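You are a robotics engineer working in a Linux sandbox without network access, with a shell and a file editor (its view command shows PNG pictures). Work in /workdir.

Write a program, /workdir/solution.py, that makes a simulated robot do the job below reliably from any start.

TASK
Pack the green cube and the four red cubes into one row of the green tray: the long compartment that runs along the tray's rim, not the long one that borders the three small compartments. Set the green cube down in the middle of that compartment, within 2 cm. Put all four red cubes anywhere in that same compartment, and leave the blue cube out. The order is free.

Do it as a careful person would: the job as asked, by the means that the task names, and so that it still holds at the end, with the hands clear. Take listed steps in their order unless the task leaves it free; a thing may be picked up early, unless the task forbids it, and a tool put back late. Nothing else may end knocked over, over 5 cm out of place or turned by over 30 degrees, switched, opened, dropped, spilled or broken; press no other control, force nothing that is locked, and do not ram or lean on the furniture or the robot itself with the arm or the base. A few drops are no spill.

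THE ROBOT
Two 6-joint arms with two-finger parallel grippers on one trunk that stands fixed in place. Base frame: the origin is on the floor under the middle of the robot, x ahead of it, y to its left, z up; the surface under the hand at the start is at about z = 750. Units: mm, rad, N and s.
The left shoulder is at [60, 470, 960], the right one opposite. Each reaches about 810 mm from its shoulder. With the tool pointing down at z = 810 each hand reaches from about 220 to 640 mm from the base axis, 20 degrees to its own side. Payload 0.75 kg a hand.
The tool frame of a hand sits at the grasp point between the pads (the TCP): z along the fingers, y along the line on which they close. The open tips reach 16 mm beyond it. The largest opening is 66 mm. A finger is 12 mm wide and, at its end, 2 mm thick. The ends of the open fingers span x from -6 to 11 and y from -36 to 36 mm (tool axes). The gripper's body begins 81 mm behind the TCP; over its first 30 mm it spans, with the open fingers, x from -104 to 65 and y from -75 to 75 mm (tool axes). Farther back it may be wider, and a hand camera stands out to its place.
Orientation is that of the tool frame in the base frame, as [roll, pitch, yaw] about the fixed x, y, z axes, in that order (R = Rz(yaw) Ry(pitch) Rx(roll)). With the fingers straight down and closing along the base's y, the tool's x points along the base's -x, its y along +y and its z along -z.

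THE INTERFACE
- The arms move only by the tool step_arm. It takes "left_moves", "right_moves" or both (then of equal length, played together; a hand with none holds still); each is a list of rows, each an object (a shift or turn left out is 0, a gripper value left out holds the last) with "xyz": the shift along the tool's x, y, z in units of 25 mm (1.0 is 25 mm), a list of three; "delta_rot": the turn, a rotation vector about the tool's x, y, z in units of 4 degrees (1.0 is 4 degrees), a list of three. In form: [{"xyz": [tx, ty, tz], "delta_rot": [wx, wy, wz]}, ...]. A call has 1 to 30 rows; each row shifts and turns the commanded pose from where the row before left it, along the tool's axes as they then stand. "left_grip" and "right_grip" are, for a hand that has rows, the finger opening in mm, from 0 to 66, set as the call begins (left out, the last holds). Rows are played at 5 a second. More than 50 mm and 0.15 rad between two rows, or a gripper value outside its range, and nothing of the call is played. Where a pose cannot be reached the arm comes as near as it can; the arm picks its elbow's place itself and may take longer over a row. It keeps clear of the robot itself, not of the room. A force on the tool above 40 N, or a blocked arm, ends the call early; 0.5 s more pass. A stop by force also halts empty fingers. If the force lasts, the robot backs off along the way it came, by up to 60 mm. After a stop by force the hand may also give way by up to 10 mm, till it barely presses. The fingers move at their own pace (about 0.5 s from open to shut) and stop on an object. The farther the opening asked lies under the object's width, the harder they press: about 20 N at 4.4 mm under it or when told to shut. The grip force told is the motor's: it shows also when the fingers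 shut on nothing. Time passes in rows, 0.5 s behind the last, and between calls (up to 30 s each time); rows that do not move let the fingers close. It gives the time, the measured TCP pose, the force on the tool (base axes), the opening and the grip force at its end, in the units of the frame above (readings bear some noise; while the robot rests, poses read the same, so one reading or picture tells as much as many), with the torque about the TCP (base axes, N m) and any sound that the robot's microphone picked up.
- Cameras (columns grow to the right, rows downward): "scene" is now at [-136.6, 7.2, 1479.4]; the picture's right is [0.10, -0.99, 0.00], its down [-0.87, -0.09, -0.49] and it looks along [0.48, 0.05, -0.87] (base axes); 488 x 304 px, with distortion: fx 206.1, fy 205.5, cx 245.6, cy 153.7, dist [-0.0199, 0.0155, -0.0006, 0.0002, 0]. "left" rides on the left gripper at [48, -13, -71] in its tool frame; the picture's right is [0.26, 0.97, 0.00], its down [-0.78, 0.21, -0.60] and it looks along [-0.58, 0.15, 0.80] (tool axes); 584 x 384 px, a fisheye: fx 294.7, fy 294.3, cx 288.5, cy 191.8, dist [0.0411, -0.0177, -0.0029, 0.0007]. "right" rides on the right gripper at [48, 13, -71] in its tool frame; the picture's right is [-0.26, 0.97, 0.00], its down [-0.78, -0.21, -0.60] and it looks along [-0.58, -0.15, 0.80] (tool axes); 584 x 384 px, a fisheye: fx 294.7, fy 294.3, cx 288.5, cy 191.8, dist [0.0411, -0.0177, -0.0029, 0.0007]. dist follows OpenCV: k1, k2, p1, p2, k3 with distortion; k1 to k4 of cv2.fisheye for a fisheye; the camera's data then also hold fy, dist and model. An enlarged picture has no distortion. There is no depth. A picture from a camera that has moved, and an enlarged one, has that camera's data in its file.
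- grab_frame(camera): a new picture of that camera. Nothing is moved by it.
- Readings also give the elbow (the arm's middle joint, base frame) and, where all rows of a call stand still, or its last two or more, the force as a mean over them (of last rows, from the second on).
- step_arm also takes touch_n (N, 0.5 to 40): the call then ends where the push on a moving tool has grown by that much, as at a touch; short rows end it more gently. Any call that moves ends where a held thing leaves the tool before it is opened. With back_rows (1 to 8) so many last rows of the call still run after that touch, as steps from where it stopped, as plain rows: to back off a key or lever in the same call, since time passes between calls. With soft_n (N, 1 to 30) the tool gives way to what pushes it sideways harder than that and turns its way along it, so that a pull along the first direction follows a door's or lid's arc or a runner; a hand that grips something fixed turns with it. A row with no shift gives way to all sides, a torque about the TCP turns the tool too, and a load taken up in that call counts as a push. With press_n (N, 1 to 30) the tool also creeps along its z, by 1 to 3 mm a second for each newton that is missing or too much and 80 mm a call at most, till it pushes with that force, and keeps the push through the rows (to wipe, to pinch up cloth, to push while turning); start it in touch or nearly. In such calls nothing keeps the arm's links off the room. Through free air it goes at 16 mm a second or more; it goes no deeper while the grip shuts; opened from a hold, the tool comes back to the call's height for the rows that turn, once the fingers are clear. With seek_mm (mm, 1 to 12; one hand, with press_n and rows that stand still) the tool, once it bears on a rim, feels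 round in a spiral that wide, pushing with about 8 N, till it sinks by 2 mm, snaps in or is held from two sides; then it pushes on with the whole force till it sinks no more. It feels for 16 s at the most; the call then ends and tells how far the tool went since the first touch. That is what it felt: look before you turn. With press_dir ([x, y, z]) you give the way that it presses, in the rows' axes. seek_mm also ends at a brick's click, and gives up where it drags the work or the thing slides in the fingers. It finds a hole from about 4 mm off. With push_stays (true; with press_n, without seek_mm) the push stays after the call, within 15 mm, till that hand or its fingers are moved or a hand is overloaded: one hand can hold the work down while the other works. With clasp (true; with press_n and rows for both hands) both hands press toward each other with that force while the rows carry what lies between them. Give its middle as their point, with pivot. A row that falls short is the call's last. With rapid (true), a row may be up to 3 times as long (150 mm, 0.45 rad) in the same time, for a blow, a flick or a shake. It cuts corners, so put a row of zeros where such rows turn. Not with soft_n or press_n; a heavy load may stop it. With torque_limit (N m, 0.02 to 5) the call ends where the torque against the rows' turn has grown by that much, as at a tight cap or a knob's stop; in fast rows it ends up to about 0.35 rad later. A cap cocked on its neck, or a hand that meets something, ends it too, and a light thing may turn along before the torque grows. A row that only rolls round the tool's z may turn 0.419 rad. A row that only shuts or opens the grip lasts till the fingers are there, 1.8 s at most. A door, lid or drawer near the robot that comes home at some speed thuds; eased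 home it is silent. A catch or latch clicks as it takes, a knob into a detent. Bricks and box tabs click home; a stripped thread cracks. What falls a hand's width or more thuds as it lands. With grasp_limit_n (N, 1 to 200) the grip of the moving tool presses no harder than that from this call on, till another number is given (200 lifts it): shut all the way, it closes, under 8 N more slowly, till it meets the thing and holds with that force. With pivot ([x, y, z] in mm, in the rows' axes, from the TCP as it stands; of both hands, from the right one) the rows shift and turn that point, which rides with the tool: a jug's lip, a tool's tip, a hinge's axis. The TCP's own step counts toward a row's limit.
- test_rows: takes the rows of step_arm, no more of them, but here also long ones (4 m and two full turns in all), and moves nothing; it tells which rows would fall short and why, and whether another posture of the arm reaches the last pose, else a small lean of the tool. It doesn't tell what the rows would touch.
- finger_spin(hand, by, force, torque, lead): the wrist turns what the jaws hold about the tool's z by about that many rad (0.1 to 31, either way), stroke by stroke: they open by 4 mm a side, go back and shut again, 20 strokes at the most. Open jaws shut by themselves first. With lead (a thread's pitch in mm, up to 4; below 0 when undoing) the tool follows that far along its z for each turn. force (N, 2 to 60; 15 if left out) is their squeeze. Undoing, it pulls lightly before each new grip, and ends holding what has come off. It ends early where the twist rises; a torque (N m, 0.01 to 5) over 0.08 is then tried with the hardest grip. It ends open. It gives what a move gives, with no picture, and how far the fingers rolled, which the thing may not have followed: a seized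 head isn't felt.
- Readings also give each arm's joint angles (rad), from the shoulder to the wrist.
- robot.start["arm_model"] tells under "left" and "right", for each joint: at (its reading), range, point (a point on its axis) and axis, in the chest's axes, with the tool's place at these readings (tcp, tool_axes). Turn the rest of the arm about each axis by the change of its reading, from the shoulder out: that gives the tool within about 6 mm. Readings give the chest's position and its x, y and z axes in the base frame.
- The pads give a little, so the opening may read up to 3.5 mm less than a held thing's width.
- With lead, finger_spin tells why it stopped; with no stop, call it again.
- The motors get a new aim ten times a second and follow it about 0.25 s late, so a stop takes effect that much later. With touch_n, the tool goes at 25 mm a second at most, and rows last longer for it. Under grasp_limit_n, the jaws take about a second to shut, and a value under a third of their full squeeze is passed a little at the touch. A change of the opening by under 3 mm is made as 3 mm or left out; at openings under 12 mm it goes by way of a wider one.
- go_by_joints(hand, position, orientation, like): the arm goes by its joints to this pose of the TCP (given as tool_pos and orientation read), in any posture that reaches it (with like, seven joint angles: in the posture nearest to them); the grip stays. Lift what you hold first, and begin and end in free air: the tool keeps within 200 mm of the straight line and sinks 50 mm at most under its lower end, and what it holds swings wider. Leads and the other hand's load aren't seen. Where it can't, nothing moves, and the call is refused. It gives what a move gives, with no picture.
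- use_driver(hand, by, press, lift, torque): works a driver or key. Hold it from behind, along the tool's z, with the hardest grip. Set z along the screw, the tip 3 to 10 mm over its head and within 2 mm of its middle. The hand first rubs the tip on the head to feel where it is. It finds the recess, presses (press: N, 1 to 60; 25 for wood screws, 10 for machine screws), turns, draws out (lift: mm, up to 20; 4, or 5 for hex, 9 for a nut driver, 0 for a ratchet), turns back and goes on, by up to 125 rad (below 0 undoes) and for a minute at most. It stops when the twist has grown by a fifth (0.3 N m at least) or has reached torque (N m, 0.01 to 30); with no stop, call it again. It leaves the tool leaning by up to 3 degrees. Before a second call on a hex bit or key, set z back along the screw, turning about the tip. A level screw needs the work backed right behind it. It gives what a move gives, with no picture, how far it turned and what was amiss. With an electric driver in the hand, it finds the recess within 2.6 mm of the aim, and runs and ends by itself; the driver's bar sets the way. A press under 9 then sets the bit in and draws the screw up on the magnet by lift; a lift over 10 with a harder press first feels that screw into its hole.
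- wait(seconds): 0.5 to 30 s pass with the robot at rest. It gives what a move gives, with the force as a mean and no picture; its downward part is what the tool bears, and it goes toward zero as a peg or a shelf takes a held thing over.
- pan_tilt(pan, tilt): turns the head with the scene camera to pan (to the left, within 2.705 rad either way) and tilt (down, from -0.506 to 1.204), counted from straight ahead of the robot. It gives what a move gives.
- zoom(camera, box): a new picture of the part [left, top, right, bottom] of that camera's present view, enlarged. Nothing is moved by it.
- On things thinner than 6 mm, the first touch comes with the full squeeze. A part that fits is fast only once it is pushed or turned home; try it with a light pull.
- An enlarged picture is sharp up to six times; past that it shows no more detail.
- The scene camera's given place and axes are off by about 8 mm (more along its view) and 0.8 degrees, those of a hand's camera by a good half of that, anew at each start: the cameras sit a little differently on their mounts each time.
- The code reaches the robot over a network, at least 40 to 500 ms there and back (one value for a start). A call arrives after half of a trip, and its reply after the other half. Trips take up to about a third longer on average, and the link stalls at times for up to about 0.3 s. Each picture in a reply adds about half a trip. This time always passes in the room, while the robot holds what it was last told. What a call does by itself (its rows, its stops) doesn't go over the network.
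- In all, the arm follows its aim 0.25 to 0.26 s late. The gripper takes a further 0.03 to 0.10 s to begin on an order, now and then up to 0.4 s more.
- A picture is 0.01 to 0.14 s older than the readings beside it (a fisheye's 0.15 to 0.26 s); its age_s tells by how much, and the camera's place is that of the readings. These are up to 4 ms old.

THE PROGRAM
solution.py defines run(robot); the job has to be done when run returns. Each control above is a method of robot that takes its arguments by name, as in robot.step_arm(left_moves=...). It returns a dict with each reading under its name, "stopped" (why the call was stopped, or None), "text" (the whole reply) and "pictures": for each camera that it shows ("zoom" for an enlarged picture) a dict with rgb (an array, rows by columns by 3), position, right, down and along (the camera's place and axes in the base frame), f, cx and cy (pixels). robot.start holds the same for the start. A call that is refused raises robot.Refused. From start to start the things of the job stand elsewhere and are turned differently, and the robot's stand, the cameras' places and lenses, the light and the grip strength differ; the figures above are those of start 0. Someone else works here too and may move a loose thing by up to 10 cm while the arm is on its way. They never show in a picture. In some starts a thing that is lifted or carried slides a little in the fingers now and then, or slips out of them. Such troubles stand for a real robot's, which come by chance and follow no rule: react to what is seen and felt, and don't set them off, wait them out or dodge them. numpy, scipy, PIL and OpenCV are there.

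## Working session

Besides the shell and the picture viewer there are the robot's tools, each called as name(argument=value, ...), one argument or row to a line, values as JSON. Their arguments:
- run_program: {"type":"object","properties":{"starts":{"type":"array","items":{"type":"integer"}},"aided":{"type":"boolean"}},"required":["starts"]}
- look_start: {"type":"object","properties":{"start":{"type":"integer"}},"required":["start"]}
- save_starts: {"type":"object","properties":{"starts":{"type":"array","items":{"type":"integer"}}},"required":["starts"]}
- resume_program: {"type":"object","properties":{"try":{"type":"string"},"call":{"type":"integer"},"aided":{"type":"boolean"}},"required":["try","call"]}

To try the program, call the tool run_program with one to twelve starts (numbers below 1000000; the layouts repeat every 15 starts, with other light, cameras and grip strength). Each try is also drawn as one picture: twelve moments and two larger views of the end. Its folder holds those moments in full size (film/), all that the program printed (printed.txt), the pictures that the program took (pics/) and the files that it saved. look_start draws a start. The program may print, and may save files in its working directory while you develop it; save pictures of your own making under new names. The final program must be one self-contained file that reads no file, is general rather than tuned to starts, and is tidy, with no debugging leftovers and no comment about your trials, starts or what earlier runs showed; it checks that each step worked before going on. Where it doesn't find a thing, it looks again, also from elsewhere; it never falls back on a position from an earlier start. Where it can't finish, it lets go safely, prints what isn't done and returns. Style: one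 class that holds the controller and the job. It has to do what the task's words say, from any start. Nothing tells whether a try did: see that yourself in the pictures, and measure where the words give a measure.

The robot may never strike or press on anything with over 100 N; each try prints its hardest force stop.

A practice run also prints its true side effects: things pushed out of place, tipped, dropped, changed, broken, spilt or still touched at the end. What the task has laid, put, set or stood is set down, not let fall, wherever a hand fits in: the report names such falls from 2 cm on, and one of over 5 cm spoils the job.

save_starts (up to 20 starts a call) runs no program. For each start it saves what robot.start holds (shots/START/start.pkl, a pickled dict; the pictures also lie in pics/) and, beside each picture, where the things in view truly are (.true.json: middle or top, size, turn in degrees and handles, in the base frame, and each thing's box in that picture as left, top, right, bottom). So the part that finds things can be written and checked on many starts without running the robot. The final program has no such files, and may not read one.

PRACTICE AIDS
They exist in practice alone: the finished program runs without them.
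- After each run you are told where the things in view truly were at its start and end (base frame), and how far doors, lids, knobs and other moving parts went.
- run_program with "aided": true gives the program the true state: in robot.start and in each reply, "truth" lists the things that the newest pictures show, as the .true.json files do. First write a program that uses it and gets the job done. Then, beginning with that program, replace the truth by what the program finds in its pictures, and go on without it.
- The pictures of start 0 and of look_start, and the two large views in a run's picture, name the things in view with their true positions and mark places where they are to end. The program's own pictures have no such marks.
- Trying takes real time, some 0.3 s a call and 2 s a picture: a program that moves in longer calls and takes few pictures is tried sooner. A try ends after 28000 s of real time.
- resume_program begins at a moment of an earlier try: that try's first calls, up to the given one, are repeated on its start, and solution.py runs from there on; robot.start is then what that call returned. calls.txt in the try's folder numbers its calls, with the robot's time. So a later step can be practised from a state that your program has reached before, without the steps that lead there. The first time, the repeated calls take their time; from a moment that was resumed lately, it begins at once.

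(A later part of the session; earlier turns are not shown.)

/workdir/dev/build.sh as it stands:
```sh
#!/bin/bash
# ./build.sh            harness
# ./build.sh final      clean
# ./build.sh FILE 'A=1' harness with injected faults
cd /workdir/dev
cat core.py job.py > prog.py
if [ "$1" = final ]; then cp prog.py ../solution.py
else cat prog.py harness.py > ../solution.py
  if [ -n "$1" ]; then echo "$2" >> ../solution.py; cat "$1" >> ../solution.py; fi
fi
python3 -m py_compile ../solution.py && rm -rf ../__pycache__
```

```bash
cd /workdir/dev && sed -n 1,420p job.py
```

```text
# ---------------------------------------------------------------------------- the arms

def unit(vector):
    return vector / np.linalg.norm(vector)


def wrist_offset(arm, tool):
    return tool[:3, 3] - HAND_LENGTH * tool[:3, 2] - arm.shoulder


def joint_axes(arm, tool):
    """A point on each joint's axis and its direction, for a tool pose with the elbow up."""
    way = wrist_offset(arm, tool)
    across, reach = unit(np.cross((0, 0, 1), way)), np.linalg.norm(way)
    elbow = way / 2 + np.sqrt(max(LINK_LENGTH ** 2 - reach ** 2 / 4, 0)) * np.cross(way / reach, across)
    forearm = unit(way - elbow)
    return (arm.shoulder + np.array([0 * way, 0 * way, elbow, way, way, way]),
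            np.array([(0, 0, 1), across, across, forearm, unit(np.cross(forearm, tool[:3, 2])), tool[:3, 2]]))


def error_slopes(arm, tool):
    """How the tool shifts and turns with each of the errors listed in ERROR_SPREAD."""
    points, axes = joint_axes(arm, tool)
    points = np.vstack([points, np.tile(RELAY_MIDDLE, (3, 1))])
    axes = np.vstack([axes, np.eye(3)])
    turns = np.vstack([np.cross(axes, tool[:3, 3] - points).T, axes.T])
    return np.hstack([turns, np.eye(6)[:, :3], linalg.block_diag(tool[:3, :3], tool[:3, :3]), np.eye(6)])


def true_pose(arm, read):
    return nudge(read, error_slopes(arm, read) @ arm.errors, read[:3, 3])


def motor_pose(arm, true):
    """What the motors read when the tool truly has this pose."""
    read = true
    for _ in range(3):
        read = nudge(true, -error_slopes(arm, read) @ arm.errors, true[:3, 3])
    return read


def unwound_heading(arm, tool):
    """The tool's heading, counted the way round that the wrist can roll."""
    x, y, _ = wrist_offset(arm, tool)
    return np.arctan2(y, x) + wrap(heading(tool) - np.arctan2(y, x))


def rows_between(arm, start, goal):
    """The rows of step_arm along a straight line from one tool pose to another."""
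    first, last = unwound_heading(arm, start), unwound_heading(arm, goal)
    tilt = turn((0, 0, -first)) @ start[:3, :3]
    swing = turn_vector(turn((0, 0, -last)) @ goal[:3, :3] @ tilt.T)
    way = goal[:3, 3] - start[:3, 3]
    count = 1 + int(max(np.linalg.norm(way) / ROW_LENGTH, np.hypot(last - first, np.linalg.norm(swing)) / ROW_TURN))
    poses = [make_pose(start[:3, 3] + part * way, turn((0, 0, first + part * (last - first))) @ turn(part * swing) @ tilt)
             for part in np.linspace(0, 1, count + 1)]
    return [{"xyz": (to_local(before, after[:3, 3]) / 25).tolist(),
             "delta_rot": (turn_vector(before[:3, :3].T @ after[:3, :3]) / (4 * DEGREE)).tolist()}
            for before, after in zip(poses, poses[1:])]


# ---------------------------------------------------------------------------- planning

def tool_at(place, stance):
    """The tool's pose for holding a cube that stands at this place."""
    rotation = tool_rotation(heading(place) + stance.twist, stance.lean, stance.bank)
    return raised(make_pose(place[:3, 3] - GRASP_DEPTH * rotation[:, 2], rotation), HALF * abs(stance.bank) + stance.lift)


def hovering(tool, height):
    """The tool's pose at a height above; a leaning tool also backs off, to keep the place in sight."""
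    back = max(height - LOW, 0)
    return make_pose((0, 0, height - back) - tool[:3, 2] * back / -tool[2, 2]) @ tool


def beyond(value, limit, scale):
    return (max(value - limit, 0) / scale) ** 2


def strain(arm, tool, lean):
    """How hard this pose is for the arm, which is shaky with a straight elbow or wrist; infinite if too hard."""
    way = wrist_offset(arm, tool) - arm.errors[MAP_SHIFT]
    reach, roll = np.linalg.norm(way), abs(wrap(heading(tool) - np.arctan2(way[1], way[0])))
    if reach > 585 or roll > 150 * DEGREE - 1.3 * lean:
        return np.inf
    bend = np.arcsin(reach / (2 * LINK_LENGTH)) + np.arcsin(way[2] / reach) - lean
    if bend < 11 * DEGREE:
        return np.inf
    return beyond(reach, 505, 25) + beyond(26 * DEGREE, bend, 7 * DEGREE) + beyond(roll, 90 * DEGREE, 50 * DEGREE)


def crowding(tool, opening, boxes):
    """How tight the room is for the hand; infinite if it doesn't fit or has a wall between its fingers."""
    fingers, body = (min(clearance(points, boxes), points[:, 2].min() - TABLE)
                     for points in (transform(tool, finger_points(opening)), transform(tool, HAND_BODY)))
    tips = transform(tool, np.array([(0, side * opening / 2, FINGER_TIP) for side in (-1, 1)]))
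    if fingers < -3 or body < 6 or rays_hit(tips[0], tips[1:], boxes)[0]:
        return np.inf
    return beyond(5.5, fingers, 2) + beyond(25, body, 10)


def best_stance(arm, place, lean, way, boxes, failures):
    """The cheapest stance in which a hand with this lean takes or leaves a cube at a place."""
    best = Record(cost=np.inf)
    for bank, twist in itertools.product(BANKS, way.twists):
        posture = dict(arm=arm, place=place, twist=twist, lean=lean, bank=bank)
        tool = tool_at(place, Record(lift=0, **posture))
        width = 2 * HALF * np.abs(tool[:3, 1] @ place[:3, :3]).sum()
        cost = strain(arm, tool, lean) + (lean / (40 * DEGREE)) ** 2 + beyond(width, 2 * HALF, 3.3)
        if cost >= best.cost:
            continue
        cost += 4 * sum(np.exp(-distance(tool, pose, 40)) for name, pose in failures if name == arm.name)
        for opening, lift in way.grips:
            total = cost + (way.grips[0][0] - opening) / 10 + lift / 2
            if total < best.cost and opening >= width + way.spare:
                total += crowding(raised(tool, lift), opening, boxes)
                best = cheapest([best, Record(cost=total, opening=opening, lift=lift, width=width, **posture)])
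    return best


def cheapest(options):
    return min(options, key=lambda option: option.cost, default=Record(cost=np.inf))


def in_row(tray, cube):
    x, y, _ = to_local(tray.pose, cube.pose[:3, 3])
    return abs(x) < 134 and abs(y - ROW_Y) < 27 and not perched(tray, cube)


def perched(tray, cube):
    return cube.pose[2, 3] > support(tray, *cube.pose[:2, 3]) + HALF + 7 or cube.pose[2, 2] < np.cos(20 * DEGREE)


def misplaced(tray, cubes):
    """The green and red cubes that are still to be moved."""
    def from_middle(cube):
        return np.linalg.norm(to_local(tray.pose, cube.pose[:3, 3])[:2] - (0, ROW_Y))

    green = [cube for cube in cubes if cube.kind == "green"
             and (not in_row(tray, cube) or from_middle(cube) > GREEN_TOLERANCE)]
    return green + [cube for cube in cubes if cube.kind == "red"
                    and (not in_row(tray, cube) or (green and from_middle(cube) < 40))]


def row_places(tray, colour, others):
    """Free places for a cube in the tray's row, each with the cost of its straying from a slot."""
    slots, strays = ((0.0,), STRAYS[:5]) if colour == "green" else (RED_SLOTS, STRAYS)
    boxes, to_be_taken, places = boxes_of([tray] + others), boxes_of(misplaced(tray, others)), []
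    for slot, along, across in itertools.product(slots, strays, (0, -6, 6)):
        place = tray.pose @ make_pose((slot + along, ROW_Y + across, TRAY_FLOOR + HALF))
        sides = transform(place, CUBE_SIDES)
        if (colour == "green" or abs(slot + along) > 44) and clearance(sides, boxes) > 6 and clearance(sides, to_be_taken) > 18:
            places.append((place, (along / 4) ** 2 + (across / 12) ** 2))
    return places


def relay_places(view, others):
    """Bare places on the table where a cube can wait for another grasp, each with a cost."""
    boxes, places = boxes_of(others), []
    for x, y in itertools.product(range(-80, 121, 40), range(-160, 161, 40)):
        middle = np.add(RELAY_MIDDLE, (x, y, HALF))
        column, row = np.round(project(view, middle[None])[0]).astype(int)
        room = clearance(middle[None], boxes)
        if room > 62 and view.bare[row - 35:row + 35, column - 35:column + 35].mean() > 0.9:
            places += [(upright(*middle, yaw), beyond(90, room, 30) + beyond(room, 120, 100))
                       for yaw in np.arange(0, 90, 15) * DEGREE]
    return places


# ---------------------------------------------------------------------------- the job

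class Packer:
    """The controller of the head and both arms, and the job. A step that fails raises RuntimeError."""

    def __init__(self, robot):
        self.robot, self.reading = robot, robot.start
        self.setbacks = (RuntimeError, robot.Refused)
        self.arms = [self.new_arm(name, side) for name, side in SIDES.items()]
        self.plate = Record(kind="plate", pose=make_pose(PLATE_MIDDLE))
        self.head_offset = None
        self.table, self.tray, self.cubes = None, None, []
        self.load, self.seats, self.falls = None, [], 0
        self.failures, self.in_doubt = [], False

    def new_arm(self, name, side):
        arm = Record(name=name, side=side, shoulder=np.multiply(SHOULDER, (1, side, 1)), parked=False, mount=None,
                     errors=np.zeros(len(ERROR_SPREAD)), spread=np.diag(ERROR_SPREAD ** 2), last_look=np.eye(4))
        arm.told_mount = np.linalg.inv(self.read_pose(arm)) @ make_view(self.reading["pictures"][name]).pose
        return arm

    # Moving

    def read_pose(self, arm):
        rotation = Rotation.from_euler("xyz", self.reading[f"{arm.name}_orientation"]).as_matrix()
        return make_pose(self.reading[f"{arm.name}_tool_pos"], rotation)

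    def tool_pose(self, arm):
        return true_pose(arm, self.read_pose(arm))

    def width(self, arm):
        return self.reading[f"{arm.name}_grip_width"]

    def play(self, arm, rows, **options):
        arm.parked = False
        self.reading = self.robot.step_arm(**{f"{arm.name}_moves": rows + [STILL]}, **options)
        if self.load and self.load.arm is arm and self.width(arm) < LEAST_WIDTH:
            self.load, self.in_doubt, self.falls = None, True, self.falls + 1
            raise RuntimeError("the cube has left the fingers")
        if self.reading["stopped"]:
            raise RuntimeError(f"the {arm.name} arm was stopped: {self.reading['stopped']}")

    def set_grip(self, arm, opening):
        self.play(arm, [STILL] * 3, **{f"{arm.name}_grip": opening})

    def move(self, arm, goal):
        """Goes to a pose in short legs, each aimed anew from where the soft arm has got to."""
        for _ in range(12):
            rows = rows_between(arm, self.read_pose(arm), motor_pose(arm, goal))
            self.play(arm, rows[:LEG_ROWS])
            if len(rows) <= LEG_ROWS:
                return
        raise RuntimeError(f"the {arm.name} arm doesn't get to its goal")

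    def settle(self, arm, goal, tolerance):
        """Goes to a pose and takes out what the joints' friction leaves over."""
        for _ in range(3):
            self.move(arm, goal)
            tool = self.tool_pose(arm)
            miss = np.linalg.norm(tool[:3, 3] - goal[:3, 3])
            if miss < tolerance and np.linalg.norm(turn_vector(tool[:3, :3].T @ goal[:3, :3])) < 3 * DEGREE:
                return
        if miss > tolerance + 4.5:
            raise RuntimeError(f"the {arm.name} hand stays {miss:.0f} mm off its goal")

    def descend(self, arm, tool):
        """Goes down in short steps. The last is not corrected sideways, which would drag what it touches."""
        for height, tolerance in ((28, 4), (16, 4), (6, 2.5)):
            self.settle(arm, raised(tool, height), tolerance)
        for _ in range(2):
            self.move(arm, tool)
            gap = self.tool_pose(arm)[2, 3] - tool[2, 3]
            if gap < 2:
                return
            tool = raised(self.tool_pose(arm), -gap)
        if gap > 6:
            raise RuntimeError(f"something holds the {arm.name} hand up")

    def ascend(self, arm):
        """Rises till hand and cube clear the tray. The wrist moves before the stiffer joints do, so it is held back."""
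        tool = self.tool_pose(arm)
        points, axes = joint_axes(arm, tool)
        held_back = nudge(tool, np.concatenate([np.zeros(3), -DEGREE * axes[1]]), points[-1])
        rise = TABLE + HALF + GRASP_DEPTH + CARRY - tool[2, 3]
        for height in (14, 30):
            if height < rise:
                self.move(arm, raised(held_back, height))
        if rise > 5:
            self.move(arm, raised(tool, rise))

    def park(self, arm):
        """Takes the arm out of the head camera's view. A held cube stays low and over the table."""
        if not arm.parked:
            self.ascend(arm)
            holding = self.load and self.load.arm is arm
            position = HOLD_POSITIONS[arm.name] if holding else np.multiply(PARK_POSITION, (1, arm.side, 1))
            self.move(arm, make_pose(position, tool_rotation(0)))
            arm.parked = True

    # Looking

    def head_views(self, area, rows):
        """Enlarged pictures of the head camera that cover an area of the table."""
        whole = make_view(self.robot.grab_frame(camera="scene")["pictures"]["scene"])
        size, views = np.array(whole.rgb.shape[1::-1]) - 1, []
        xs, ys = np.linspace(*area[0], rows + 1), np.linspace(*area[1], rows + 1)
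        for i, j in itertools.product(range(rows), repeat=2):
            corners = np.array(list(itertools.product((xs[i] - 10, xs[i + 1] + 10), (ys[j] - 10, ys[j + 1] + 10),
                                                      [TABLE + HALF])))
            pixels = np.clip(project(whole, corners), 0, size)
            if np.ptp(pixels, axis=0).min() > 10:
                reply = self.robot.zoom(camera="scene", box=[*pixels.min(0).tolist(), *pixels.max(0).tolist()])
                views.append(make_view(reply["pictures"]["zoom"]))
        return views

    def table_view(self, pan, area, rows):
        """A top view of an area. The first sight of the tray tells how the head camera truly sits."""
        if np.abs(np.subtract(self.reading["head pan, tilt"], (pan, HEAD_TILT))).max() > 0.02:
            self.robot.pan_tilt(pan=pan, tilt=HEAD_TILT)
            self.reading = self.robot.wait(seconds=0.5)
        views = self.head_views(area, rows)
        told = views[0].pose
        if self.head_offset is None:
            found = find_tray(top_view(views, area), HEAD_SPREAD)
            if found:
                self.head_offset = np.linalg.inv(told) @ nudge(told, found.camera, told[:3, 3])
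        for view in views:
            view.pose = told if self.head_offset is None else told @ self.head_offset
        return top_view(views, area)

    def missing(self):
        present = [cube.kind for cube in self.cubes] + ([self.load.kind] if self.load else [])
        return {colour: count - present.count(colour) for colour, count in COUNTS.items()}

    def all_found(self):
        return not (self.missing()["red"] or self.missing()["green"])

    def survey(self):
        """Maps the tray and the cubes, and looks farther round for what doesn't show."""
        for arm in self.arms:
            self.park(arm)
        self.tray, self.cubes = None, []
        for pan, area, rows in HEAD_SEARCH:
            view = self.table_view(pan, area, rows)
            if self.tray is None:
                found = find_tray(view, FIXED)
                if not found:
                    continue
                self.table, self.tray = view, on_table("tray", found.poses[0], 0.7, 0.004)
            self.cubes += find_cubes(view, self.tray, self.missing(), self.cubes)
            if self.all_found():
                break
        if self.tray is None:
            raise RuntimeError("the tray is not in sight")
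        if not self.load and (self.in_doubt or not self.all_found()):
            self.inspect()

    def overlook(self, point):
        """The picture of a point of the table from the nearer hand, or None if it doesn't match the map."""
        arm = min(self.arms, key=lambda arm: np.linalg.norm(point - arm.shoulder))
        for other in self.arms:
            if other is not arm:
                self.park(other)
        self.prepare(arm)
        x, y, _ = point - arm.shoulder
        reach, yaw = np.clip(np.hypot(x, y) - 140, 200, 470), np.arctan2(y, x)
        position = arm.shoulder + turn((0, 0, yaw)) @ (reach, 0, OVERLOOK_HEIGHT - arm.shoulder[2])
        self.settle(arm, make_pose(position, tool_rotation(yaw, -10 * DEGREE)), 20)
        return self.look(arm, None)

    def inspect(self):
        """Looks at the cubes from the hands too. That shows those that are hidden from the head or lie askew."""
        unchecked = [cube for cube in self.cubes if cube.kind != "blue"]
        points = [] if self.all_found() else [self.tray.pose[:3, 3], *map(np.array, SEARCH_POINTS)]
        while unchecked or (points and not self.all_found()):
            point = unchecked.pop(0).pose[:3, 3] if unchecked else points.pop(0)
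            view = self.overlook(point)
            if view is None:
                continue
            result = fit(view, self.cubes + [self.tray], FIXED, point, [3])
            for cube, seen, share in zip(self.cubes, result.seen, result.share):
                if seen >= 15:
                    unchecked = [other for other in unchecked if other is not cube]
                    if share < 0.6 and cube.kind != "blue":
                        others = [self.tray] + [other for other in self.cubes if other is not cube]
                        pose = find_perched([self.table, view], cube, others)
                        cube.pose = cube.pose if pose is None else pose
            if not self.all_found():
                area = point[:2, None] + (-200, 200)
                self.cubes += find_cubes(top_view([view], area), self.tray, self.missing(), self.cubes)
        self.in_doubt = any(perched(self.tray, cube) for cube in self.cubes)
        for arm in self.arms:
            self.park(arm)

    def hand_view(self, arm):
        return read_colours(make_view(self.robot.grab_frame(camera=arm.name)["pictures"][arm.name]))

    def find_mount(self, arm):
        """Finds where the hand's camera truly sits, from a picture of the open fingers before a light ground."""
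        view, eye = read_colours(make_view(self.robot.start["pictures"][arm.name])), arm.told_mount[:3, 3]
        for place in (None, (380, 200, 0), (380, 100, -50), (300, 250, 30)):
            if place:
                x, y, yaw = np.multiply(place, (1, arm.side, arm.side * DEGREE))
                self.move(arm, make_pose((x, y, TABLE + 160), tool_rotation(yaw)))
                view = self.hand_view(arm)
            view.pose = arm.told_mount
            result = locate(view, [Record(kind="fingers", pose=np.eye(4), slack=RIGID)], MOUNT_SPREAD, eye)
            if result.share[0] > 0.8:
                arm.mount = nudge(arm.told_mount, result.camera, eye)
                return
        raise RuntimeError(f"the {arm.name} camera doesn't show its fingers clearly")

    def prepare(self, arm):
        if self.width(arm) < OPEN - 1:
            self.set_grip(arm, OPEN)
        if arm.mount is None:
            self.find_mount(arm)

    def find_load(self, arm, view):
        """Finds how the held cube sits in the fingers, and masks it in the picture."""
        view.pose, load = arm.mount, self.load
        result = locate(view, [Record(kind=load.kind, pose=load.pose, slack=RIGID)], LOAD_SPREAD, load.pose[:3, 3])
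        if result.seen[0] >= 8 and result.share[0] > 0.6:
            load.pose = nudge(np.eye(4), result.camera, load.pose[:3, 3])
            load.pose = np.linalg.inv(load.pose) @ result.poses[0]
        view.masked[paint(view, transform(load.pose, CUBE_CORNERS), 5)] = 1

    def look(self, arm, target):
        """Learns the arm's errors from the hand's picture. The target, if any, has to show where it is mapped."""
        view = self.hand_view(arm)
        read = view.pose @ np.linalg.inv(arm.told_mount)
        if self.load:
            self.find_load(arm, view)

        # The last six errors are those that no model explains; they fade as the hand moves on.
        kept = np.ones(len(ERROR_SPREAD))
        kept[-6:] = 0.9 * np.exp(-distance(read, arm.last_look, 200))
        arm.errors, arm.last_look = arm.errors * kept, read
        arm.spread = arm.spread * np.outer(kept, kept) + np.diag((1 - kept ** 2) * ERROR_SPREAD ** 2)

        tool, slopes, things = true_pose(arm, read), error_slopes(arm, read), [self.tray] + self.cubes
        view.pose = tool @ arm.mount
        expected = slopes @ arm.spread @ slopes.T
        result = locate(view, things, expected, tool[:3, 3])
        shown = [seen >= 8 and share > 0.5 for seen, share in zip(result.seen, result.share)]
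        if result.share @ result.seen < 0.6 * result.seen.sum() or not any(
                ok for ok, thing in zip(shown, things) if target is None or thing is target):
            if target is None:
                return None
```

```bash
cd /workdir/dev && sed -n 420,620p job.py
```

```text
                return None
            arm.spread = arm.spread + np.diag(ERROR_SPREAD ** 2) / 4
            raise RuntimeError(f"the {target.kind} one is not where it was")
        gain = arm.spread @ slopes.T @ np.linalg.inv(expected)
        arm.errors = arm.errors + gain @ result.camera
        arm.spread = arm.spread - gain @ (expected - result.spread) @ gain.T
        for thing, pose, ok in zip(things, result.poses, shown):
            if ok:
                thing.pose = pose
        view.pose = nudge(view.pose, result.camera, tool[:3, 3])
        return view

    # Planning

    def stances(self, places, way, others, holds):
        """For each hold, a pair of arm and lean, the cheapest stance at any of the places."""
        boxes, found = boxes_of([self.tray, self.plate] + others), []
        for arm, lean in holds:
            options = []
            for place, cost in places:
                if cost < cheapest(options).cost:
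                    options.append(best_stance(arm, place, lean, way, boxes, self.failures))
                    options[-1].cost += cost
            found.append(cheapest(options))
        return found

    def plan(self, colour, others, grasps, may_wait):
        """The cheapest of the grasps with a release to follow it: in the row, or else at a relay place."""
        grasps = [grasp for grasp in grasps if grasp.cost < np.inf]
        own_holds = [(grasp.arm, min(grasp.lean, LEANS[-1])) for grasp in grasps]
        row = row_places(self.tray, colour, others)
        options = [Record(cost=grasp.cost + release.cost, grasp=grasp, release=release, final=True)
                   for grasp, release in zip(grasps, self.stances(row, ROW_RELEASE, others, own_holds))]
        if grasps and cheapest(options).cost > RELAY_COST:
            finals = self.stances(row, ROW_RELEASE, others, itertools.product(self.arms, LEANS))
            finals = [final for final in finals if final.cost < np.inf]
            final_holds = [(final.arm, final.lean) for final in finals]
            for place in relay_places(self.table, [self.tray, self.plate] + others):
                onward = RELAY_COST + min([final.cost + grasp.cost for final, grasp
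                                           in zip(finals, self.stances([place], RELAY_GRASP, others, final_holds))],
                                          default=WAITING_COST if may_wait else np.inf)
                if onward < cheapest(options).cost:
                    options += [Record(cost=grasp.cost + release.cost + onward, grasp=grasp, release=release, final=False)
                                for grasp, release in zip(grasps, self.stances([place], RELAY_RELEASE, others, own_holds))]
        return cheapest(options)

    def seats_apart_from(self, cube):
        """The places, in the tray's frame, where the hands have set down cubes other than this one."""
        return [seat for seat in self.seats if np.linalg.norm(to_local(self.tray.pose, cube.pose[:3, 3]) - seat) > 15]

    def moves(self, cubes, way, leans):
        for cube in cubes:
            others = [other for other in self.cubes if other is not cube]
            grasps = self.stances([(cube.pose, 0)], way, others, itertools.product(self.arms, leans))
            move = self.plan(cube.kind, others, grasps, may_wait=cube.pose[2, 3] > TABLE + HALF + 2)
            yield Record(cube=cube, **vars(move))

    def choose(self):
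        """The next move. Cubes that lie on others go first; one that fell into the row is set down anew."""
        cubes = misplaced(self.tray, self.cubes)
        on_top = [cube for cube in cubes if perched(self.tray, cube)]
        fallen = [cube for cube in self.cubes if self.falls and cube.kind != "blue" and in_row(self.tray, cube)
                  and len(self.seats_apart_from(cube)) == len(self.seats)]
        for choice in ((on_top, SKEW_GRASP, LEANS), (cubes + fallen, GRASP, LEANS), (cubes, SKEW_GRASP, [*LEANS, FAR_LEAN])):
            move = cheapest(self.moves(*choice))
            if move.cost < np.inf:
                break
        return move

    # The job

    def pick(self, cube, stance):
        arm = stance.arm
        self.prepare(arm)
        for height in (HIGH, LOW):
            self.settle(arm, hovering(tool_at(cube.pose, stance), height), 12 if height == HIGH else 6)
            self.look(arm, cube)
        if stance.opening < OPEN:
            self.set_grip(arm, stance.opening)
        self.descend(arm, tool_at(cube.pose, stance))
        self.set_grip(arm, 0)
        if not LEAST_WIDTH < self.width(arm) < stance.width + 2:
            self.set_grip(arm, stance.opening)
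            raise RuntimeError(f"the fingers didn't close on the {cube.kind} cube's faces")
        self.cubes = [other for other in self.cubes if other is not cube]
        self.seats = self.seats_apart_from(cube)
        if self.falls and in_row(self.tray, cube):
            self.falls -= 1
        origin = self.tool_pose(arm)
        x, _, z = origin[:3, :3].T @ cube.pose[:3, 2]
        held = make_pose(to_local(origin, cube.pose[:3, 3]) * (1, 0, 1), turn((0, np.arctan2(x, z), 0)))
        self.load = Record(arm=arm, kind=cube.kind, lean=stance.lean, origin=origin, pose=held)
        self.ascend(arm)

    def release_pose(self, stance, on_tray):
        """The tool's pose at which the held cube, as it sits in the fingers, stands at the stance's place."""
        place = self.tray.pose @ on_tray
        rotation = tool_at(place, stance)[:3, :3]
        corners = transform(self.load.pose, CUBE_CORNERS) @ rotation.T
        foot = (*corners.mean(0)[:2], corners[:, 2].min())
        return make_pose(place[:3, 3] - (0, 0, HALF) - foot, rotation)

    def put(self, stance, final):
        arm, on_tray = stance.arm, np.linalg.inv(self.tray.pose) @ stance.place
        for height in (CARRY, LOW + 6):
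            self.settle(arm, raised(self.release_pose(stance, on_tray), height), 12 if height == CARRY else 6)
            self.look(arm, self.tray if final else None)
        self.descend(arm, self.release_pose(stance, on_tray))
        self.load = None
        self.seats.append(on_tray[:3, 3])
        self.set_grip(arm, max(stance.opening, self.width(arm) + 4))
        self.ascend(arm)

    def let_go(self):
        """Sets a held cube down where it was taken from, or on whatever stops it on the way down."""
        arm, origin = self.load.arm, self.load.origin
        with contextlib.suppress(*self.setbacks):
            self.ascend(arm)
            self.settle(arm, raised(origin, CARRY), 12)
        with contextlib.suppress(*self.setbacks):
            tool = self.tool_pose(arm)
            self.descend(arm, raised(tool, origin[2, 3] - tool[2, 3]))
        self.load, self.in_doubt = None, True
        self.set_grip(arm, self.width(arm) + 10)
        self.ascend(arm)

    def advance(self):
        """Moves one cube to the row or to a relay place. Returns False when nothing is left to do."""
        if self.load:
            move = self.plan(self.load.kind, self.cubes, [Record(arm=self.load.arm, lean=self.load.lean, cost=0.0)], True)
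        else:
            move = self.choose()
        if move.cost == np.inf:
            if not self.undone():
                return False
            if self.load:
                self.let_go()
            raise RuntimeError("no cube that is left can be moved")
        stance = move.grasp
        try:
            if not self.load:
                self.pick(move.cube, stance)
            stance = move.release
            self.put(stance, move.final)
        except self.setbacks:
            self.failures.append((stance.arm.name, tool_at(stance.place, stance)))
            raise
        return True

    def undone(self):
        """What the last survey shows to be left of the job."""
        if self.tray is None:
            return ["the tray was not found"]
        return ([f"a {cube.kind} cube is not in its place" for cube in misplaced(self.tray, self.cubes)]
                + [f"{self.missing()[colour]} {colour} not found" for colour in ("green", "red") if self.missing()[colour]]
                + [f"a {self.load.kind} cube is in the hand" for _ in range(bool(self.load))]
                + ["the blue cube is in the row" for cube in self.cubes if cube.kind == "blue" and in_row(self.tray, cube)])

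    def give_up(self):
        with contextlib.suppress(*self.setbacks):
            if self.load:
                self.let_go()
        with contextlib.suppress(*self.setbacks):
            self.survey()

    def run(self):
        in_a_row = 0
        for _ in range(MOST_MOVES):
            try:
                self.survey()
                if not self.advance():
                    break
                in_a_row = 0
            except self.setbacks as setback:
                print(f"Setback: {setback}")
                in_a_row += 1
                self.in_doubt |= in_a_row > 1
                if in_a_row == MOST_SETBACKS:
                    self.give_up()
                    break
        else:
            self.give_up()
        undone = self.undone()
        print("Not done: " + "; ".join(undone) if undone
              else "Done: the green cube is in the middle of the row, with the four red ones beside it.")


def run(robot):
    Packer(robot).run()
```

```bash
cd /workdir/dev && cat harness.py; echo ------; cat fault_drop.py; echo ------; cat fault_doubt.py; echo -----; cat t_dist.py; sed -n 355,380p core.py; ls ../runs
```

```text
# ======================= practice harness (not part of the final program)
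import pickle as _pickle, time as _time, traceback as _tb
np.set_printoptions(suppress=True, precision=1, linewidth=170)
class _Tap:
    def __init__(s, robot): s._r, s.log, s.start, s.Refused = robot, [], robot.start, robot.Refused
    def __getattr__(s, name):
        def call(**kw):
            try: r = getattr(s._r, name)(**kw)
            except s._r.Refused as e:
                s.log.append((name, kw, str(e))); raise
            s.log.append((name, kw, dict(r))); return r
        return call
_lines = []
def _say(*a): _lines.append(' '.join(str(x) for x in a))
_locate = locate
def locate(view, things, spread, pivot):
    r = _locate(view, things, spread, pivot)
    _say('      fit#%d' % len(_P.robot.log), things[0].kind, r.camera[:3], r.camera[3:] / DEGREE, ' '.join('%s%d/%d' % (t.kind[0], round(a * b), b) for t, a, b in zip(things, r.share, r.seen)))
    return r
def _wrap(name, after):
    f = getattr(Packer, name)
    def g(self, *a, **k):
        r = f(self, *a, **k); after(self, r, *a, **k); return r
    setattr(Packer, name, g)
def _st(s): return '%s@%s hd%.0f lean%.0f bank%.0f d%.0f op%s/%d w%.0f c%.1f' % (s.arm.name, s.place[:2, 3], wrap(heading(s.place) + s.twist) / DEGREE, s.lean / DEGREE, s.bank / DEGREE, np.linalg.norm(wrist_offset(s.arm, tool_at(s.place, s))), s.opening, s.lift, s.width, s.cost)
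_wrap('survey', lambda p, r: _say('SURVEY#%d t=%.0f' % (len(p.robot.log), p.reading.get('clock', 0)), 'tray', p.tray.pose[:2, 3], '%.1f' % (heading(p.tray.pose) / DEGREE),
      ' '.join('%s%s' % (c.kind[0], 'T%s' % to_local(p.tray.pose, c.pose[:3, 3])[:2] if c.pose[2, 3] > 767 else c.pose[:2, 3]) for c in p.cubes)))
def _truth(p, r):
    t = sum([x[2].get('truth') or [] for x in p.robot.log[-25:] if isinstance(x[2], dict) and x[0] == 'zoom'][-4:], [])
    odd = sorted({(*x['centre'], x['yaw'], x['tilt']) for x in t if x['name'] == 'cube' and x['centre'][2] > 771})
    if odd: _say('>> ODD truth', odd)
_wrap('survey', _truth)
_fp = find_perched
def find_perched(views, cube, others):
    t0 = _time.process_time(); r = _fp(views, cube, others)
    _say('   PERCH#%d' % len(_P.robot.log), cube.kind, cube.pose[:3, 3], '->', None if r is None else (r[:3, 3], 'tilt %.0f' % np.degrees(np.arccos(min(r[2, 2], 1)))), '%.1fs' % (_time.process_time() - t0))
    _pickle.dump(([(v.rgb.astype(np.uint8), {k: getattr(v, k, None) for k in ('pose', 'focal', 'centre', 'model', 'dist')}) for v in views], vars(cube), [vars(o) for o in others]), open('perch_%d_%d.pkl' % (len(_P.robot.log), len(_lines)), 'wb'))
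    return r
def _after_move(p, r, arm, goal):
    t = p.tool_pose(arm)
    _say('        mv#%d' % len(p.robot.log), arm.name[0], goal[:3, 3], 'miss', t[:3, 3] - goal[:3, 3], turn_vector(t[:3, :3] @ goal[:3, :3].T) / DEGREE, 'F', np.array(p.reading[arm.name + '_wrist_force']), 'w', p.width(arm))
_wrap('move', _after_move)
_wrap('set_grip', lambda p, r, arm, o: _say('    grip#%d' % len(p.robot.log), o, '->', p.width(arm), p.reading[arm.name + '_grip_force'], p.tool_pose(arm)[:3, 3]))
_wrap('find_load', lambda p, r, arm, v: _say('      load', p.load.pose[:3, 3]))
_pick, _put = Packer.pick, Packer.put
def _pick2(p, cube, s): _say('  PICK', cube.kind, _st(s)); return _pick(p, cube, s)
def _put2(p, s, final): _say('  PUT', 'final' if final else 'relay', _st(s)); return _put(p, s, final)
Packer.pick, Packer.put = _pick2, _put2
_print = print
def print(*a): _say('>>', *a); _print('#%d' % len(_P.robot.log), *a)
def run(robot):
    global _P
    tap = _Tap(robot)
    if not {'left', 'right'} <= set(tap.start.get('pictures') or {}):
        tap.start = dict(robot.wait(seconds=0.5)); tap.start['pictures'] = {n: robot.grab_frame(camera=n)['pictures'][n] for n in ('left', 'right')}
    _P = Packer(tap)
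    try: _P.run()
    except Exception: _print(_tb.format_exc()); _say(_tb.format_exc())
    open('trace.txt', 'w').write('\n'.join(_lines) + '\n')
    _pickle.dump((tap.start, tap.log), open('log.pkl', 'wb'))
------

# ---- injected faults: drops over walls and cubes
_rng = None
_drops = [0]
_put3 = Packer.put
def _put_drop(p, s, final):
    global _rng
    if _rng is None: _rng = np.random.default_rng(int(abs(p.robot.start['left_tool_pos'][0]) * 1000) + SEED)
    if final and _drops[0] < MOST_DROPS and _rng.random() < 0.75:
        _drops[0] += 1
        arm = s.arm
        on_tray = np.linalg.inv(p.tray.pose) @ s.place
        inrow = [c for c in p.cubes if in_row(p.tray, c) and np.linalg.norm(c.pose[:3, 3] - s.place[:3, 3]) < 120]
        kind = _rng.choice(['divider', 'rim', 'cube'] if inrow else ['divider', 'rim'], p=[.35, .25, .4] if inrow else [.6, .4])
        if kind == 'cube':
            on_tray[:2, 3] = to_local(p.tray.pose, inrow[_rng.integers(len(inrow))].pose[:3, 3])[:2] + _rng.uniform(-1, 1, 2) * (22, 14)
        else:
            on_tray[:2, 3] = on_tray[0, 3] + _rng.uniform(-25, 25), (42.5 if kind == 'divider' else 115) + _rng.uniform(-13, 13)
        on_tray[:3, :3] = turn((0, 0, _rng.uniform(-0.5, 0.5))) @ on_tray[:3, :3]
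        p.settle(arm, raised(p.release_pose(s, np.linalg.inv(p.tray.pose) @ s.place), CARRY), 12)
        p.look(arm, None)
        p.move(arm, raised(p.release_pose(s, on_tray), CARRY - 4))
        _say('>> FAULT drop', kind, on_tray[:2, 3])
        p.robot.step_arm(**{arm.name + '_moves': [STILL] * 4, arm.name + '_grip': 40})
        p.robot.step_arm(**{arm.name + '_moves': [STILL] * 3, arm.name + '_grip': 0})
    return _put3(p, s, final)
Packer.put = _put_drop
------
_init = Packer.__init__
def _init2(p, r): _init(p, r); p.in_doubt = True
Packer.__init__ = _init2
-----
import sys,re,glob,numpy as np
def parse(line):
    m=re.match(r'SURVEY#(\d+) t=(\d+) tray \[([^\]]*)\] (\S+) (.*)',line)
    tray=np.array(m.group(3).split(),float); yaw=np.radians(float(m.group(4)))
    R=np.array([[np.cos(yaw),-np.sin(yaw)],[np.sin(yaw),np.cos(yaw)]])
    cubes=[]
    for k,t,p in re.findall(r'([rgb])(T?)\[([^\]]*)\]',m.group(5)):
        p=np.array(p.split(),float)
        cubes.append((k, tray+R@p if t else p))
    return int(m.group(1)),tray,yaw,cubes
for d in sorted(sum([glob.glob('/workdir/runs/'+a) for a in sys.argv[1:]],[])):
    prev=None; pick=put=None; out=[]; picks=0; relays=0; loads=[]; maxF=0
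    try: lines=open(d+'/trace.txt').read().split('\n')
    except: continue
    for l in lines:
        if l.startswith('SURVEY'):
            cur=parse(l)
            if prev:
                if np.linalg.norm(cur[1]-prev[1])>2.5 or abs(cur[2]-prev[2])>0.015: out.append('#%d tray moved %s %.1f'%(cur[0],np.round(cur[1]-prev[1]),np.degrees(cur[2]-prev[2])))
                for k,p in cur[3]:
                    ds=[np.linalg.norm(p-q) for kk,q in prev[3] if kk==k]+([np.linalg.norm(p-put)] if put is not None else [])
                    if not ds or min(ds)>5: out.append('#%d %s at %s off by %.0f'%(cur[0],k,np.round(p),min(ds+[999])))
            if len(cur[3])!=6: out.append('#%d %d cubes'%(cur[0],len(cur[3])))
            prev=cur; put=None
        elif l.strip().startswith('PUT'):
            put=np.array(re.search(r'@\[([^\]]*)\]',l).group(1).split(),float); relays+='relay' in l
        elif l.strip().startswith('PICK'): picks+=1
        elif l.strip().startswith('load'):
            loads.append(np.array(re.search(r'\[([^\]]*)\]',l).group(1).split(),float)-(0,0,10))
        elif l.startswith('>>') and 'Done' not in l: out.append(l[:110])
        elif l.strip().startswith('mv#'):
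            maxF=max(maxF,np.linalg.norm(np.array(re.search(r'F \[([^\]]*)\]',l).group(1).split(),float)))
    print(d.split('/')[-1],'picks',picks,'relays',relays,'max load off',np.round(np.abs(loads).max(0),1) if loads else None,'maxF %.0f'%maxF)
    for o in out: print('     ',o)
    normals[np.einsum("ni,nij,nj->n", normals, slope, outward) < 0] *= -1

    def shift_about(centres):
        return np.concatenate([slope, np.cross((points - centres)[:, None], slope)], 2)

    return Record(pixels=pixels, normals=normals, kinds=kinds, owners=owners,
                  colours=np.array([thing.kind for thing in things])[owners],
                  by_camera=-shift_about(pivot), by_thing=shift_about(np.array(poses)[owners, :3, 3]))


def measure_edges(view, edges, radius):
    """How far along its normal each edge lies in the picture, which were found, which are in sight."""
    steps, gap = np.arange(-radius - 4, radius + 4.1, 0.5), 7
    lines = edges.pixels[:, None] + edges.normals[:, None] * steps[:, None]
    masked = sample(view.masked, lines, 1.0) > 0.3
    masked[edges.colours == "fingers"] = False
    response = np.zeros(masked.shape)
    for colour in set(edges.colours):
        rows = (edges.colours == colour) & (edges.kinds == CONTOUR)
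        if rows.any():
            shows = sample(view.shows[colour], lines[rows])
            fall = -ndimage.gaussian_filter1d(sample(view.signal[colour], lines[rows]), 2, order=1)
            response[rows] = fall / 0.004 * (np.roll(shows, gap, 1) - np.roll(shows, -gap, 1) > 0.3)
    if radius <= 6:
        shade = sample(view.shade, lines)
        ridges, creases = edges.kinds == RIDGE, edges.kinds == CREASE
002_start1
003_start0
004_start0
005_start1
005_start11
005_start12
005_start13
005_start14
005_start2
005_start3
005_start4
005_start5
005_start6
005_start7
005_start8
006_start0
006_start14
006_start2
007_start1
007_start10
007_start11
007_start12
007_start13
007_start3
007_start4
007_start5
007_start6
007_start7
007_start8
007_start9
008_start15
008_start16
008_start17
008_start18
008_start19
008_start20
008_start21
008_start22
008_start23
008_start24
008_start25
008_start26
009_start1003
009_start10114
009_start11125
009_start12137
009_start2017
009_start3029
009_start4041
009_start5053
009_start6066
009_start7078
009_start8091
009_start9102
010_start0
010_start11
010_start14
010_start3
010_start4
010_start5
010_start6
010_start7
011_start5
012_start3
013_start14
014_start11
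015_start11
015_start12
015_start3
015_start7
016_start14
017_start11
018_start6
```

```bash
cd /workdir/dev && ./build.sh fault_drop.py 'SEED, MOST_DROPS = 2, 3'
```

```text
(no output)
```

run_program(
  starts=[1,2,6,8,9,13],
  aided=true,
)

```text
start 1: the program ran to its end; ended at 610 s after 499 calls; force stops 0; side effects: none; picture: runs/019_start1/film.png
truly, at the start (base frame, mm): cube middle [320.0, -79.0, 765.0], turned 162.0 degrees; tray's long outer compartment top [447.0, 270.0, 754.0], turned 27.0 degrees; cube middle [386.0, -31.0, 765.0], turned -96.0 degrees; cube middle [385.0, -69.0, 765.0], turned -90.0 degrees; cube middle [384.0, -108.0, 765.0], turned -88.0 degrees; cube middle [387.0, -147.0, 765.0], turned -87.0 degrees; compartment tray middle [482.0, 202.0, 767.0], turned 27.0 degrees; cube middle [531.0, -80.0, 765.0], turned -90.0 degrees
truly, at the end (base frame, mm): cube middle [446.0, 271.0, 769.0], turned -63.0 degrees; tray's long outer compartment top [447.0, 270.0, 754.0], turned 27.0 degrees; cube middle [534.0, 318.0, 769.0], turned -62.0 degrees; cube middle [492.0, 292.0, 769.0], turned -63.0 degrees; cube middle [402.0, 246.0, 769.0], turned -63.0 degrees; cube middle [355.0, 224.0, 769.0], turned -63.0 degrees; read key middle [558.0, 512.0, 776.0], slid to -0.0 (shut 0.0, open 2.0); colour reader middle [580.0, 530.0, 765.0], turned -90.0 degrees; sorting board middle [510.0, 760.0, 758.0], turned -90.0 degrees; compartment tray middle [482.0, 202.0, 767.0], turned 27.0 degrees
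truly, parts that move: read key slides from 0 (shut) to 2 (open) mm: -0 at the start, -0 to -0 on the way, -0 at the end; turntable key slides from 0 (shut) to 2 (open) mm: -0 at the start, -0 to -0 on the way, -0 at the end; turntable plate turns from 0 (shut) to 360 (open) degrees: 0 at the start, 0 to 0 on the way, 0 at the end
#118 Setback: the cube has left the fingers
#164 Setback: the cube has left the fingers
#207 Setback: the cube has left the fingers
#499 Done: the green cube is in the middle of the row, with the four red ones beside it.

start 2: the program ran to its end; ended at 792 s after 544 calls; force stops 0; side effects: cube was let fall 4 cm into its place; picture: runs/019_start2/film.png
truly, at the start (base frame, mm): cube middle [260.0, -216.0, 765.0], turned -71.0 degrees; tray's long outer compartment top [381.0, 128.0, 754.0], turned 89.0 degrees; cube middle [476.0, -161.0, 765.0], turned -96.0 degrees; cube middle [474.0, -199.0, 765.0], turned -90.0 degrees; cube middle [474.0, -239.0, 765.0], turned -88.0 degrees; cube middle [476.0, -277.0, 765.0], turned -87.0 degrees; compartment tray middle [458.0, 126.0, 767.0], turned 89.0 degrees; cube middle [620.0, -211.0, 765.0], turned -90.0 degrees; barrel plug middle [700.0, -118.0, 755.0], turned 108.0 degrees
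truly, at the end (base frame, mm): cube middle [382.0, 128.0, 769.0], turned 89.0 degrees; tray's long outer compartment top [381.0, 128.0, 754.0], turned 89.0 degrees; cube middle [381.0, 28.0, 769.0], turned 178.0 degrees; cube middle [379.0, 78.0, 769.0], turned -91.0 degrees; cube middle [370.0, 227.0, 769.0], turned 88.0 degrees; cube middle [382.0, 179.0, 769.0], turned -1.0 degrees; read key middle [558.0, 562.0, 776.0], slid to -0.0 (shut 0.0, open 2.0); colour reader middle [580.0, 580.0, 765.0], turned -90.0 degrees; sorting board middle [510.0, 810.0, 758.0], turned -90.0 degrees
truly, parts that move: read key slides from 0 (shut) to 2 (open) mm: -0 at the start, -0 to -0 on the way, -0 at the end
#37 Setback: the cube has left the fingers
#87 Setback: the cube has left the fingers
#249 Setback: the cube has left the fingers
#277 Setback: the red one is not where it was
#544 Done: the green cube is in the middle of the row, with the four red ones beside it.

start 6: the program ran to its end; ended at 424 s after 337 calls; force stops 0; side effects: none; picture: runs/019_start6/film.png
truly, at the start (base frame, mm): cube middle [256.0, 37.0, 765.0], turned 147.0 degrees; tray's long outer compartment top [525.0, -41.0, 754.0], turned 135.0 degrees; cube middle [470.0, -133.0, 765.0], turned -141.0 degrees; cube middle [441.0, -158.0, 765.0], turned -135.0 degrees; cube middle [414.0, -186.0, 765.0], turned -132.0 degrees; cube middle [387.0, -215.0, 765.0], turned -132.0 degrees; cube middle [537.0, -269.0, 765.0], turned -135.0 degrees; compartment tray middle [579.0, 13.0, 767.0], turned 135.0 degrees; barrel plug middle [411.0, -508.0, 755.0], turned 63.0 degrees; ferrite bead middle [467.0, -530.0, 756.0], turned 65.0 degrees; bauble middle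 [744.0, -465.0, 1032.0], turned -146.0 degrees; bauble middle [733.0, -506.0, 1110.0], turned -137.0 degrees
truly, at the end (base frame, mm): cube middle [530.0, -37.0, 769.0], turned -45.0 degrees; tray's long outer compartment top [526.0, -42.0, 754.0], turned 135.0 degrees; cube middle [488.0, -2.0, 769.0], turned -134.0 degrees; cube middle [600.0, -117.0, 769.0], turned 44.0 degrees; cube middle [455.0, 36.0, 769.0], turned -136.0 degrees; cube middle [561.0, -77.0, 769.0], turned 136.0 degrees; barrel plug middle [411.0, -508.0, 755.0], turned 63.0 degrees; ferrite bead middle [467.0, -530.0, 756.0], turned 65.0 degrees; bauble middle [656.0, -589.0, 1032.0], turned -105.0 degrees; cube middle [537.0, -269.0, 765.0], turned -135.0 degrees; pine cone ornament middle [698.0, -571.0, 878.0], turned -114.0 degrees; bauble middle [744.0, -465.0, 1032.0], turned -146.0 degrees; bauble middle [733.0, -506.0, 1110.0], turned -137.0 degrees
truly, parts that move: read key slides from 0 (shut) to 2 (open) mm: -0 at the start, -0 to -0 on the way, -0 at the end; turntable plate turns from 0 (shut) to 360 (open) degrees: 0 at the start, 0 to 0 on the way, 0 at the end
#79 Setback: the cube has left the fingers
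#117 Setback: the cube has left the fingers
#157 Setback: the cube has left the fingers
#337 Done: the green cube is in the middle of the row, with the four red ones beside it.

start 8: the program ran to its end; ended at 816 s after 509 calls; force stops 0; side effects: none; picture: runs/019_start8/film.png
truly, at the start (base frame, mm): cube middle [296.0, -87.0, 765.0], turned 52.0 degrees; tray's long outer compartment top [495.0, 317.0, 754.0], turned -46.0 degrees; cube middle [476.0, -41.0, 765.0], turned -96.0 degrees; cube middle [474.0, -79.0, 765.0], turned -90.0 degrees; cube middle [474.0, -119.0, 765.0], turned -88.0 degrees; cube middle [476.0, -157.0, 765.0], turned -87.0 degrees; cube middle [620.0, -91.0, 765.0], turned -90.0 degrees; compartment tray middle [440.0, 264.0, 767.0], turned -46.0 degrees; barrel plug middle [700.0, -68.0, 755.0], turned 108.0 degrees; ferrite bead middle [754.0, -45.0, 756.0], turned 110.0 degrees
truly, at the end (base frame, mm): cube middle [497.0, 321.0, 769.0], turned -133.0 degrees; tray's long outer compartment top [495.0, 317.0, 754.0], turned -46.0 degrees; cube middle [567.0, 246.0, 769.0], turned -46.0 degrees; cube middle [457.0, 353.0, 769.0], turned 44.0 degrees; cube middle [424.0, 390.0, 769.0], turned -137.0 degrees; cube middle [529.0, 282.0, 769.0], turned 45.0 degrees; read key middle [558.0, 612.0, 776.0], slid to -0.0 (shut 0.0, open 2.0); colour reader middle [580.0, 630.0, 765.0], turned -90.0 degrees; compartment tray middle [440.0, 264.0, 767.0], turned -46.0 degrees; sorting board middle [510.0, 860.0, 758.0], turned -90.0 degrees
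truly, parts that move: read key slides from 0 (shut) to 2 (open) mm: -0 at the start, -0 to -0 on the way, -0 at the end; turntable key slides from 0 (shut) to 2 (open) mm: -0 at the start, -0 to -0 on the way, -0 at the end
#118 Setback: the cube has left the fingers
#161 Setback: the cube has left the fingers
#211 Setback: the cube has left the fingers
#509 Done: the green cube is in the middle of the row, with the four red ones beside it.

start 9: the program ran to its end; ended at 708 s after 553 calls; force stops 0; side effects: cube was let fall 5 cm into its place; picture: runs/019_start9/film.png
truly, at the start (base frame, mm): cube middle [274.0, -130.0, 765.0], turned 74.0 degrees; tray's long outer compartment top [411.0, 153.0, 754.0], turned 85.0 degrees; cube middle [426.0, -110.0, 765.0], turned -96.0 degrees; cube middle [424.0, -148.0, 765.0], turned -90.0 degrees; cube middle [424.0, -187.0, 765.0], turned -88.0 degrees; cube middle [426.0, -226.0, 765.0], turned -87.0 degrees; compartment tray middle [487.0, 146.0, 767.0], turned 85.0 degrees; cube middle [570.0, -159.0, 765.0], turned -90.0 degrees
truly, at the end (base frame, mm): cube middle [409.0, 155.0, 769.0], turned -6.0 degrees; tray's long outer compartment top [410.0, 153.0, 754.0], turned 85.0 degrees; cube middle [404.0, 103.0, 769.0], turned -95.0 degrees; cube middle [416.0, 206.0, 769.0], turned 85.0 degrees; cube middle [420.0, 258.0, 769.0], turned 84.0 degrees; cube middle [400.0, 50.0, 769.0], turned 175.0 degrees; read key middle [508.0, 562.0, 776.0], slid to -0.0 (shut 0.0, open 2.0); colour reader middle [530.0, 580.0, 765.0], turned -90.0 degrees; sorting board middle [460.0, 810.0, 758.0], turned -90.0 degrees
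truly, parts that move: read key slides from 0 (shut) to 2 (open) mm: -0 at the start, -0 to -0 on the way, -0 at the end; turntable key slides from 0 (shut) to 2 (open) mm: -0 at the start, -0 to -0 on the way, -0 at the end
#79 Setback: the cube has left the fingers
#128 Setback: the cube has left the fingers
#371 Setback: the cube has left the fingers
#553 Done: the green cube is in the middle of the row, with the four red ones beside it.

start 13: the program ran to its end; ended at 755 s after 602 calls; force stops 0; side effects: none; picture: runs/019_start13/film.png
truly, at the start (base frame, mm): cube middle [320.0, -132.0, 765.0], turned 121.0 degrees; tray's long outer compartment top [537.0, 57.0, 754.0], turned -150.0 degrees; cube middle [476.0, -86.0, 765.0], turned -96.0 degrees; cube middle [474.0, -124.0, 765.0], turned -90.0 degrees; cube middle [474.0, -163.0, 765.0], turned -88.0 degrees; cube middle [476.0, -202.0, 765.0], turned -87.0 degrees; compartment tray middle [499.0, 124.0, 767.0], turned -150.0 degrees; cube middle [620.0, -135.0, 765.0], turned -90.0 degrees; barrel plug middle [700.0, -118.0, 755.0], turned 108.0 degrees
truly, at the end (base frame, mm): cube middle [507.0, 98.0, 769.0], turned -66.0 degrees; tray's long outer compartment top [506.0, 93.0, 754.0], turned -156.0 degrees; cube middle [601.0, 126.0, 769.0], turned 23.0 degrees; cube middle [413.0, 52.0, 769.0], turned -66.0 degrees; cube middle [555.0, 106.0, 769.0], turned 24.0 degrees; cube middle [457.0, 79.0, 769.0], turned -66.0 degrees; read key middle [558.0, 562.0, 776.0], slid to -0.0 (shut 0.0, open 2.0); colour reader middle [580.0, 580.0, 765.0], turned -90.0 degrees; sorting board middle [510.0, 810.0, 758.0], turned -90.0 degrees; compartment tray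 middle [475.0, 163.0, 767.0], turned -156.0 degrees
truly, parts that move: read key slides from 0 (shut) to 2 (open) mm: -0 at the start, -0 to -0 on the way, -0 at the end; turntable key slides from 0 (shut) to 2 (open) mm: -0 at the start, -0 to -0 on the way, -0 at the end
#38 Setback: the cube has left the fingers
#121 Setback: the cube has left the fingers
#168 Setback: the cube has left the fingers
#443 Setback: the left hand stays 13 mm off its goal
#470 Setback: something holds the left hand up
#506 Setback: the left hand stays 12 mm off its goal
#540 Setback: the left hand stays 10 mm off its goal
#602 Done: the green cube is in the middle of the row, with the four red ones beside it.
```

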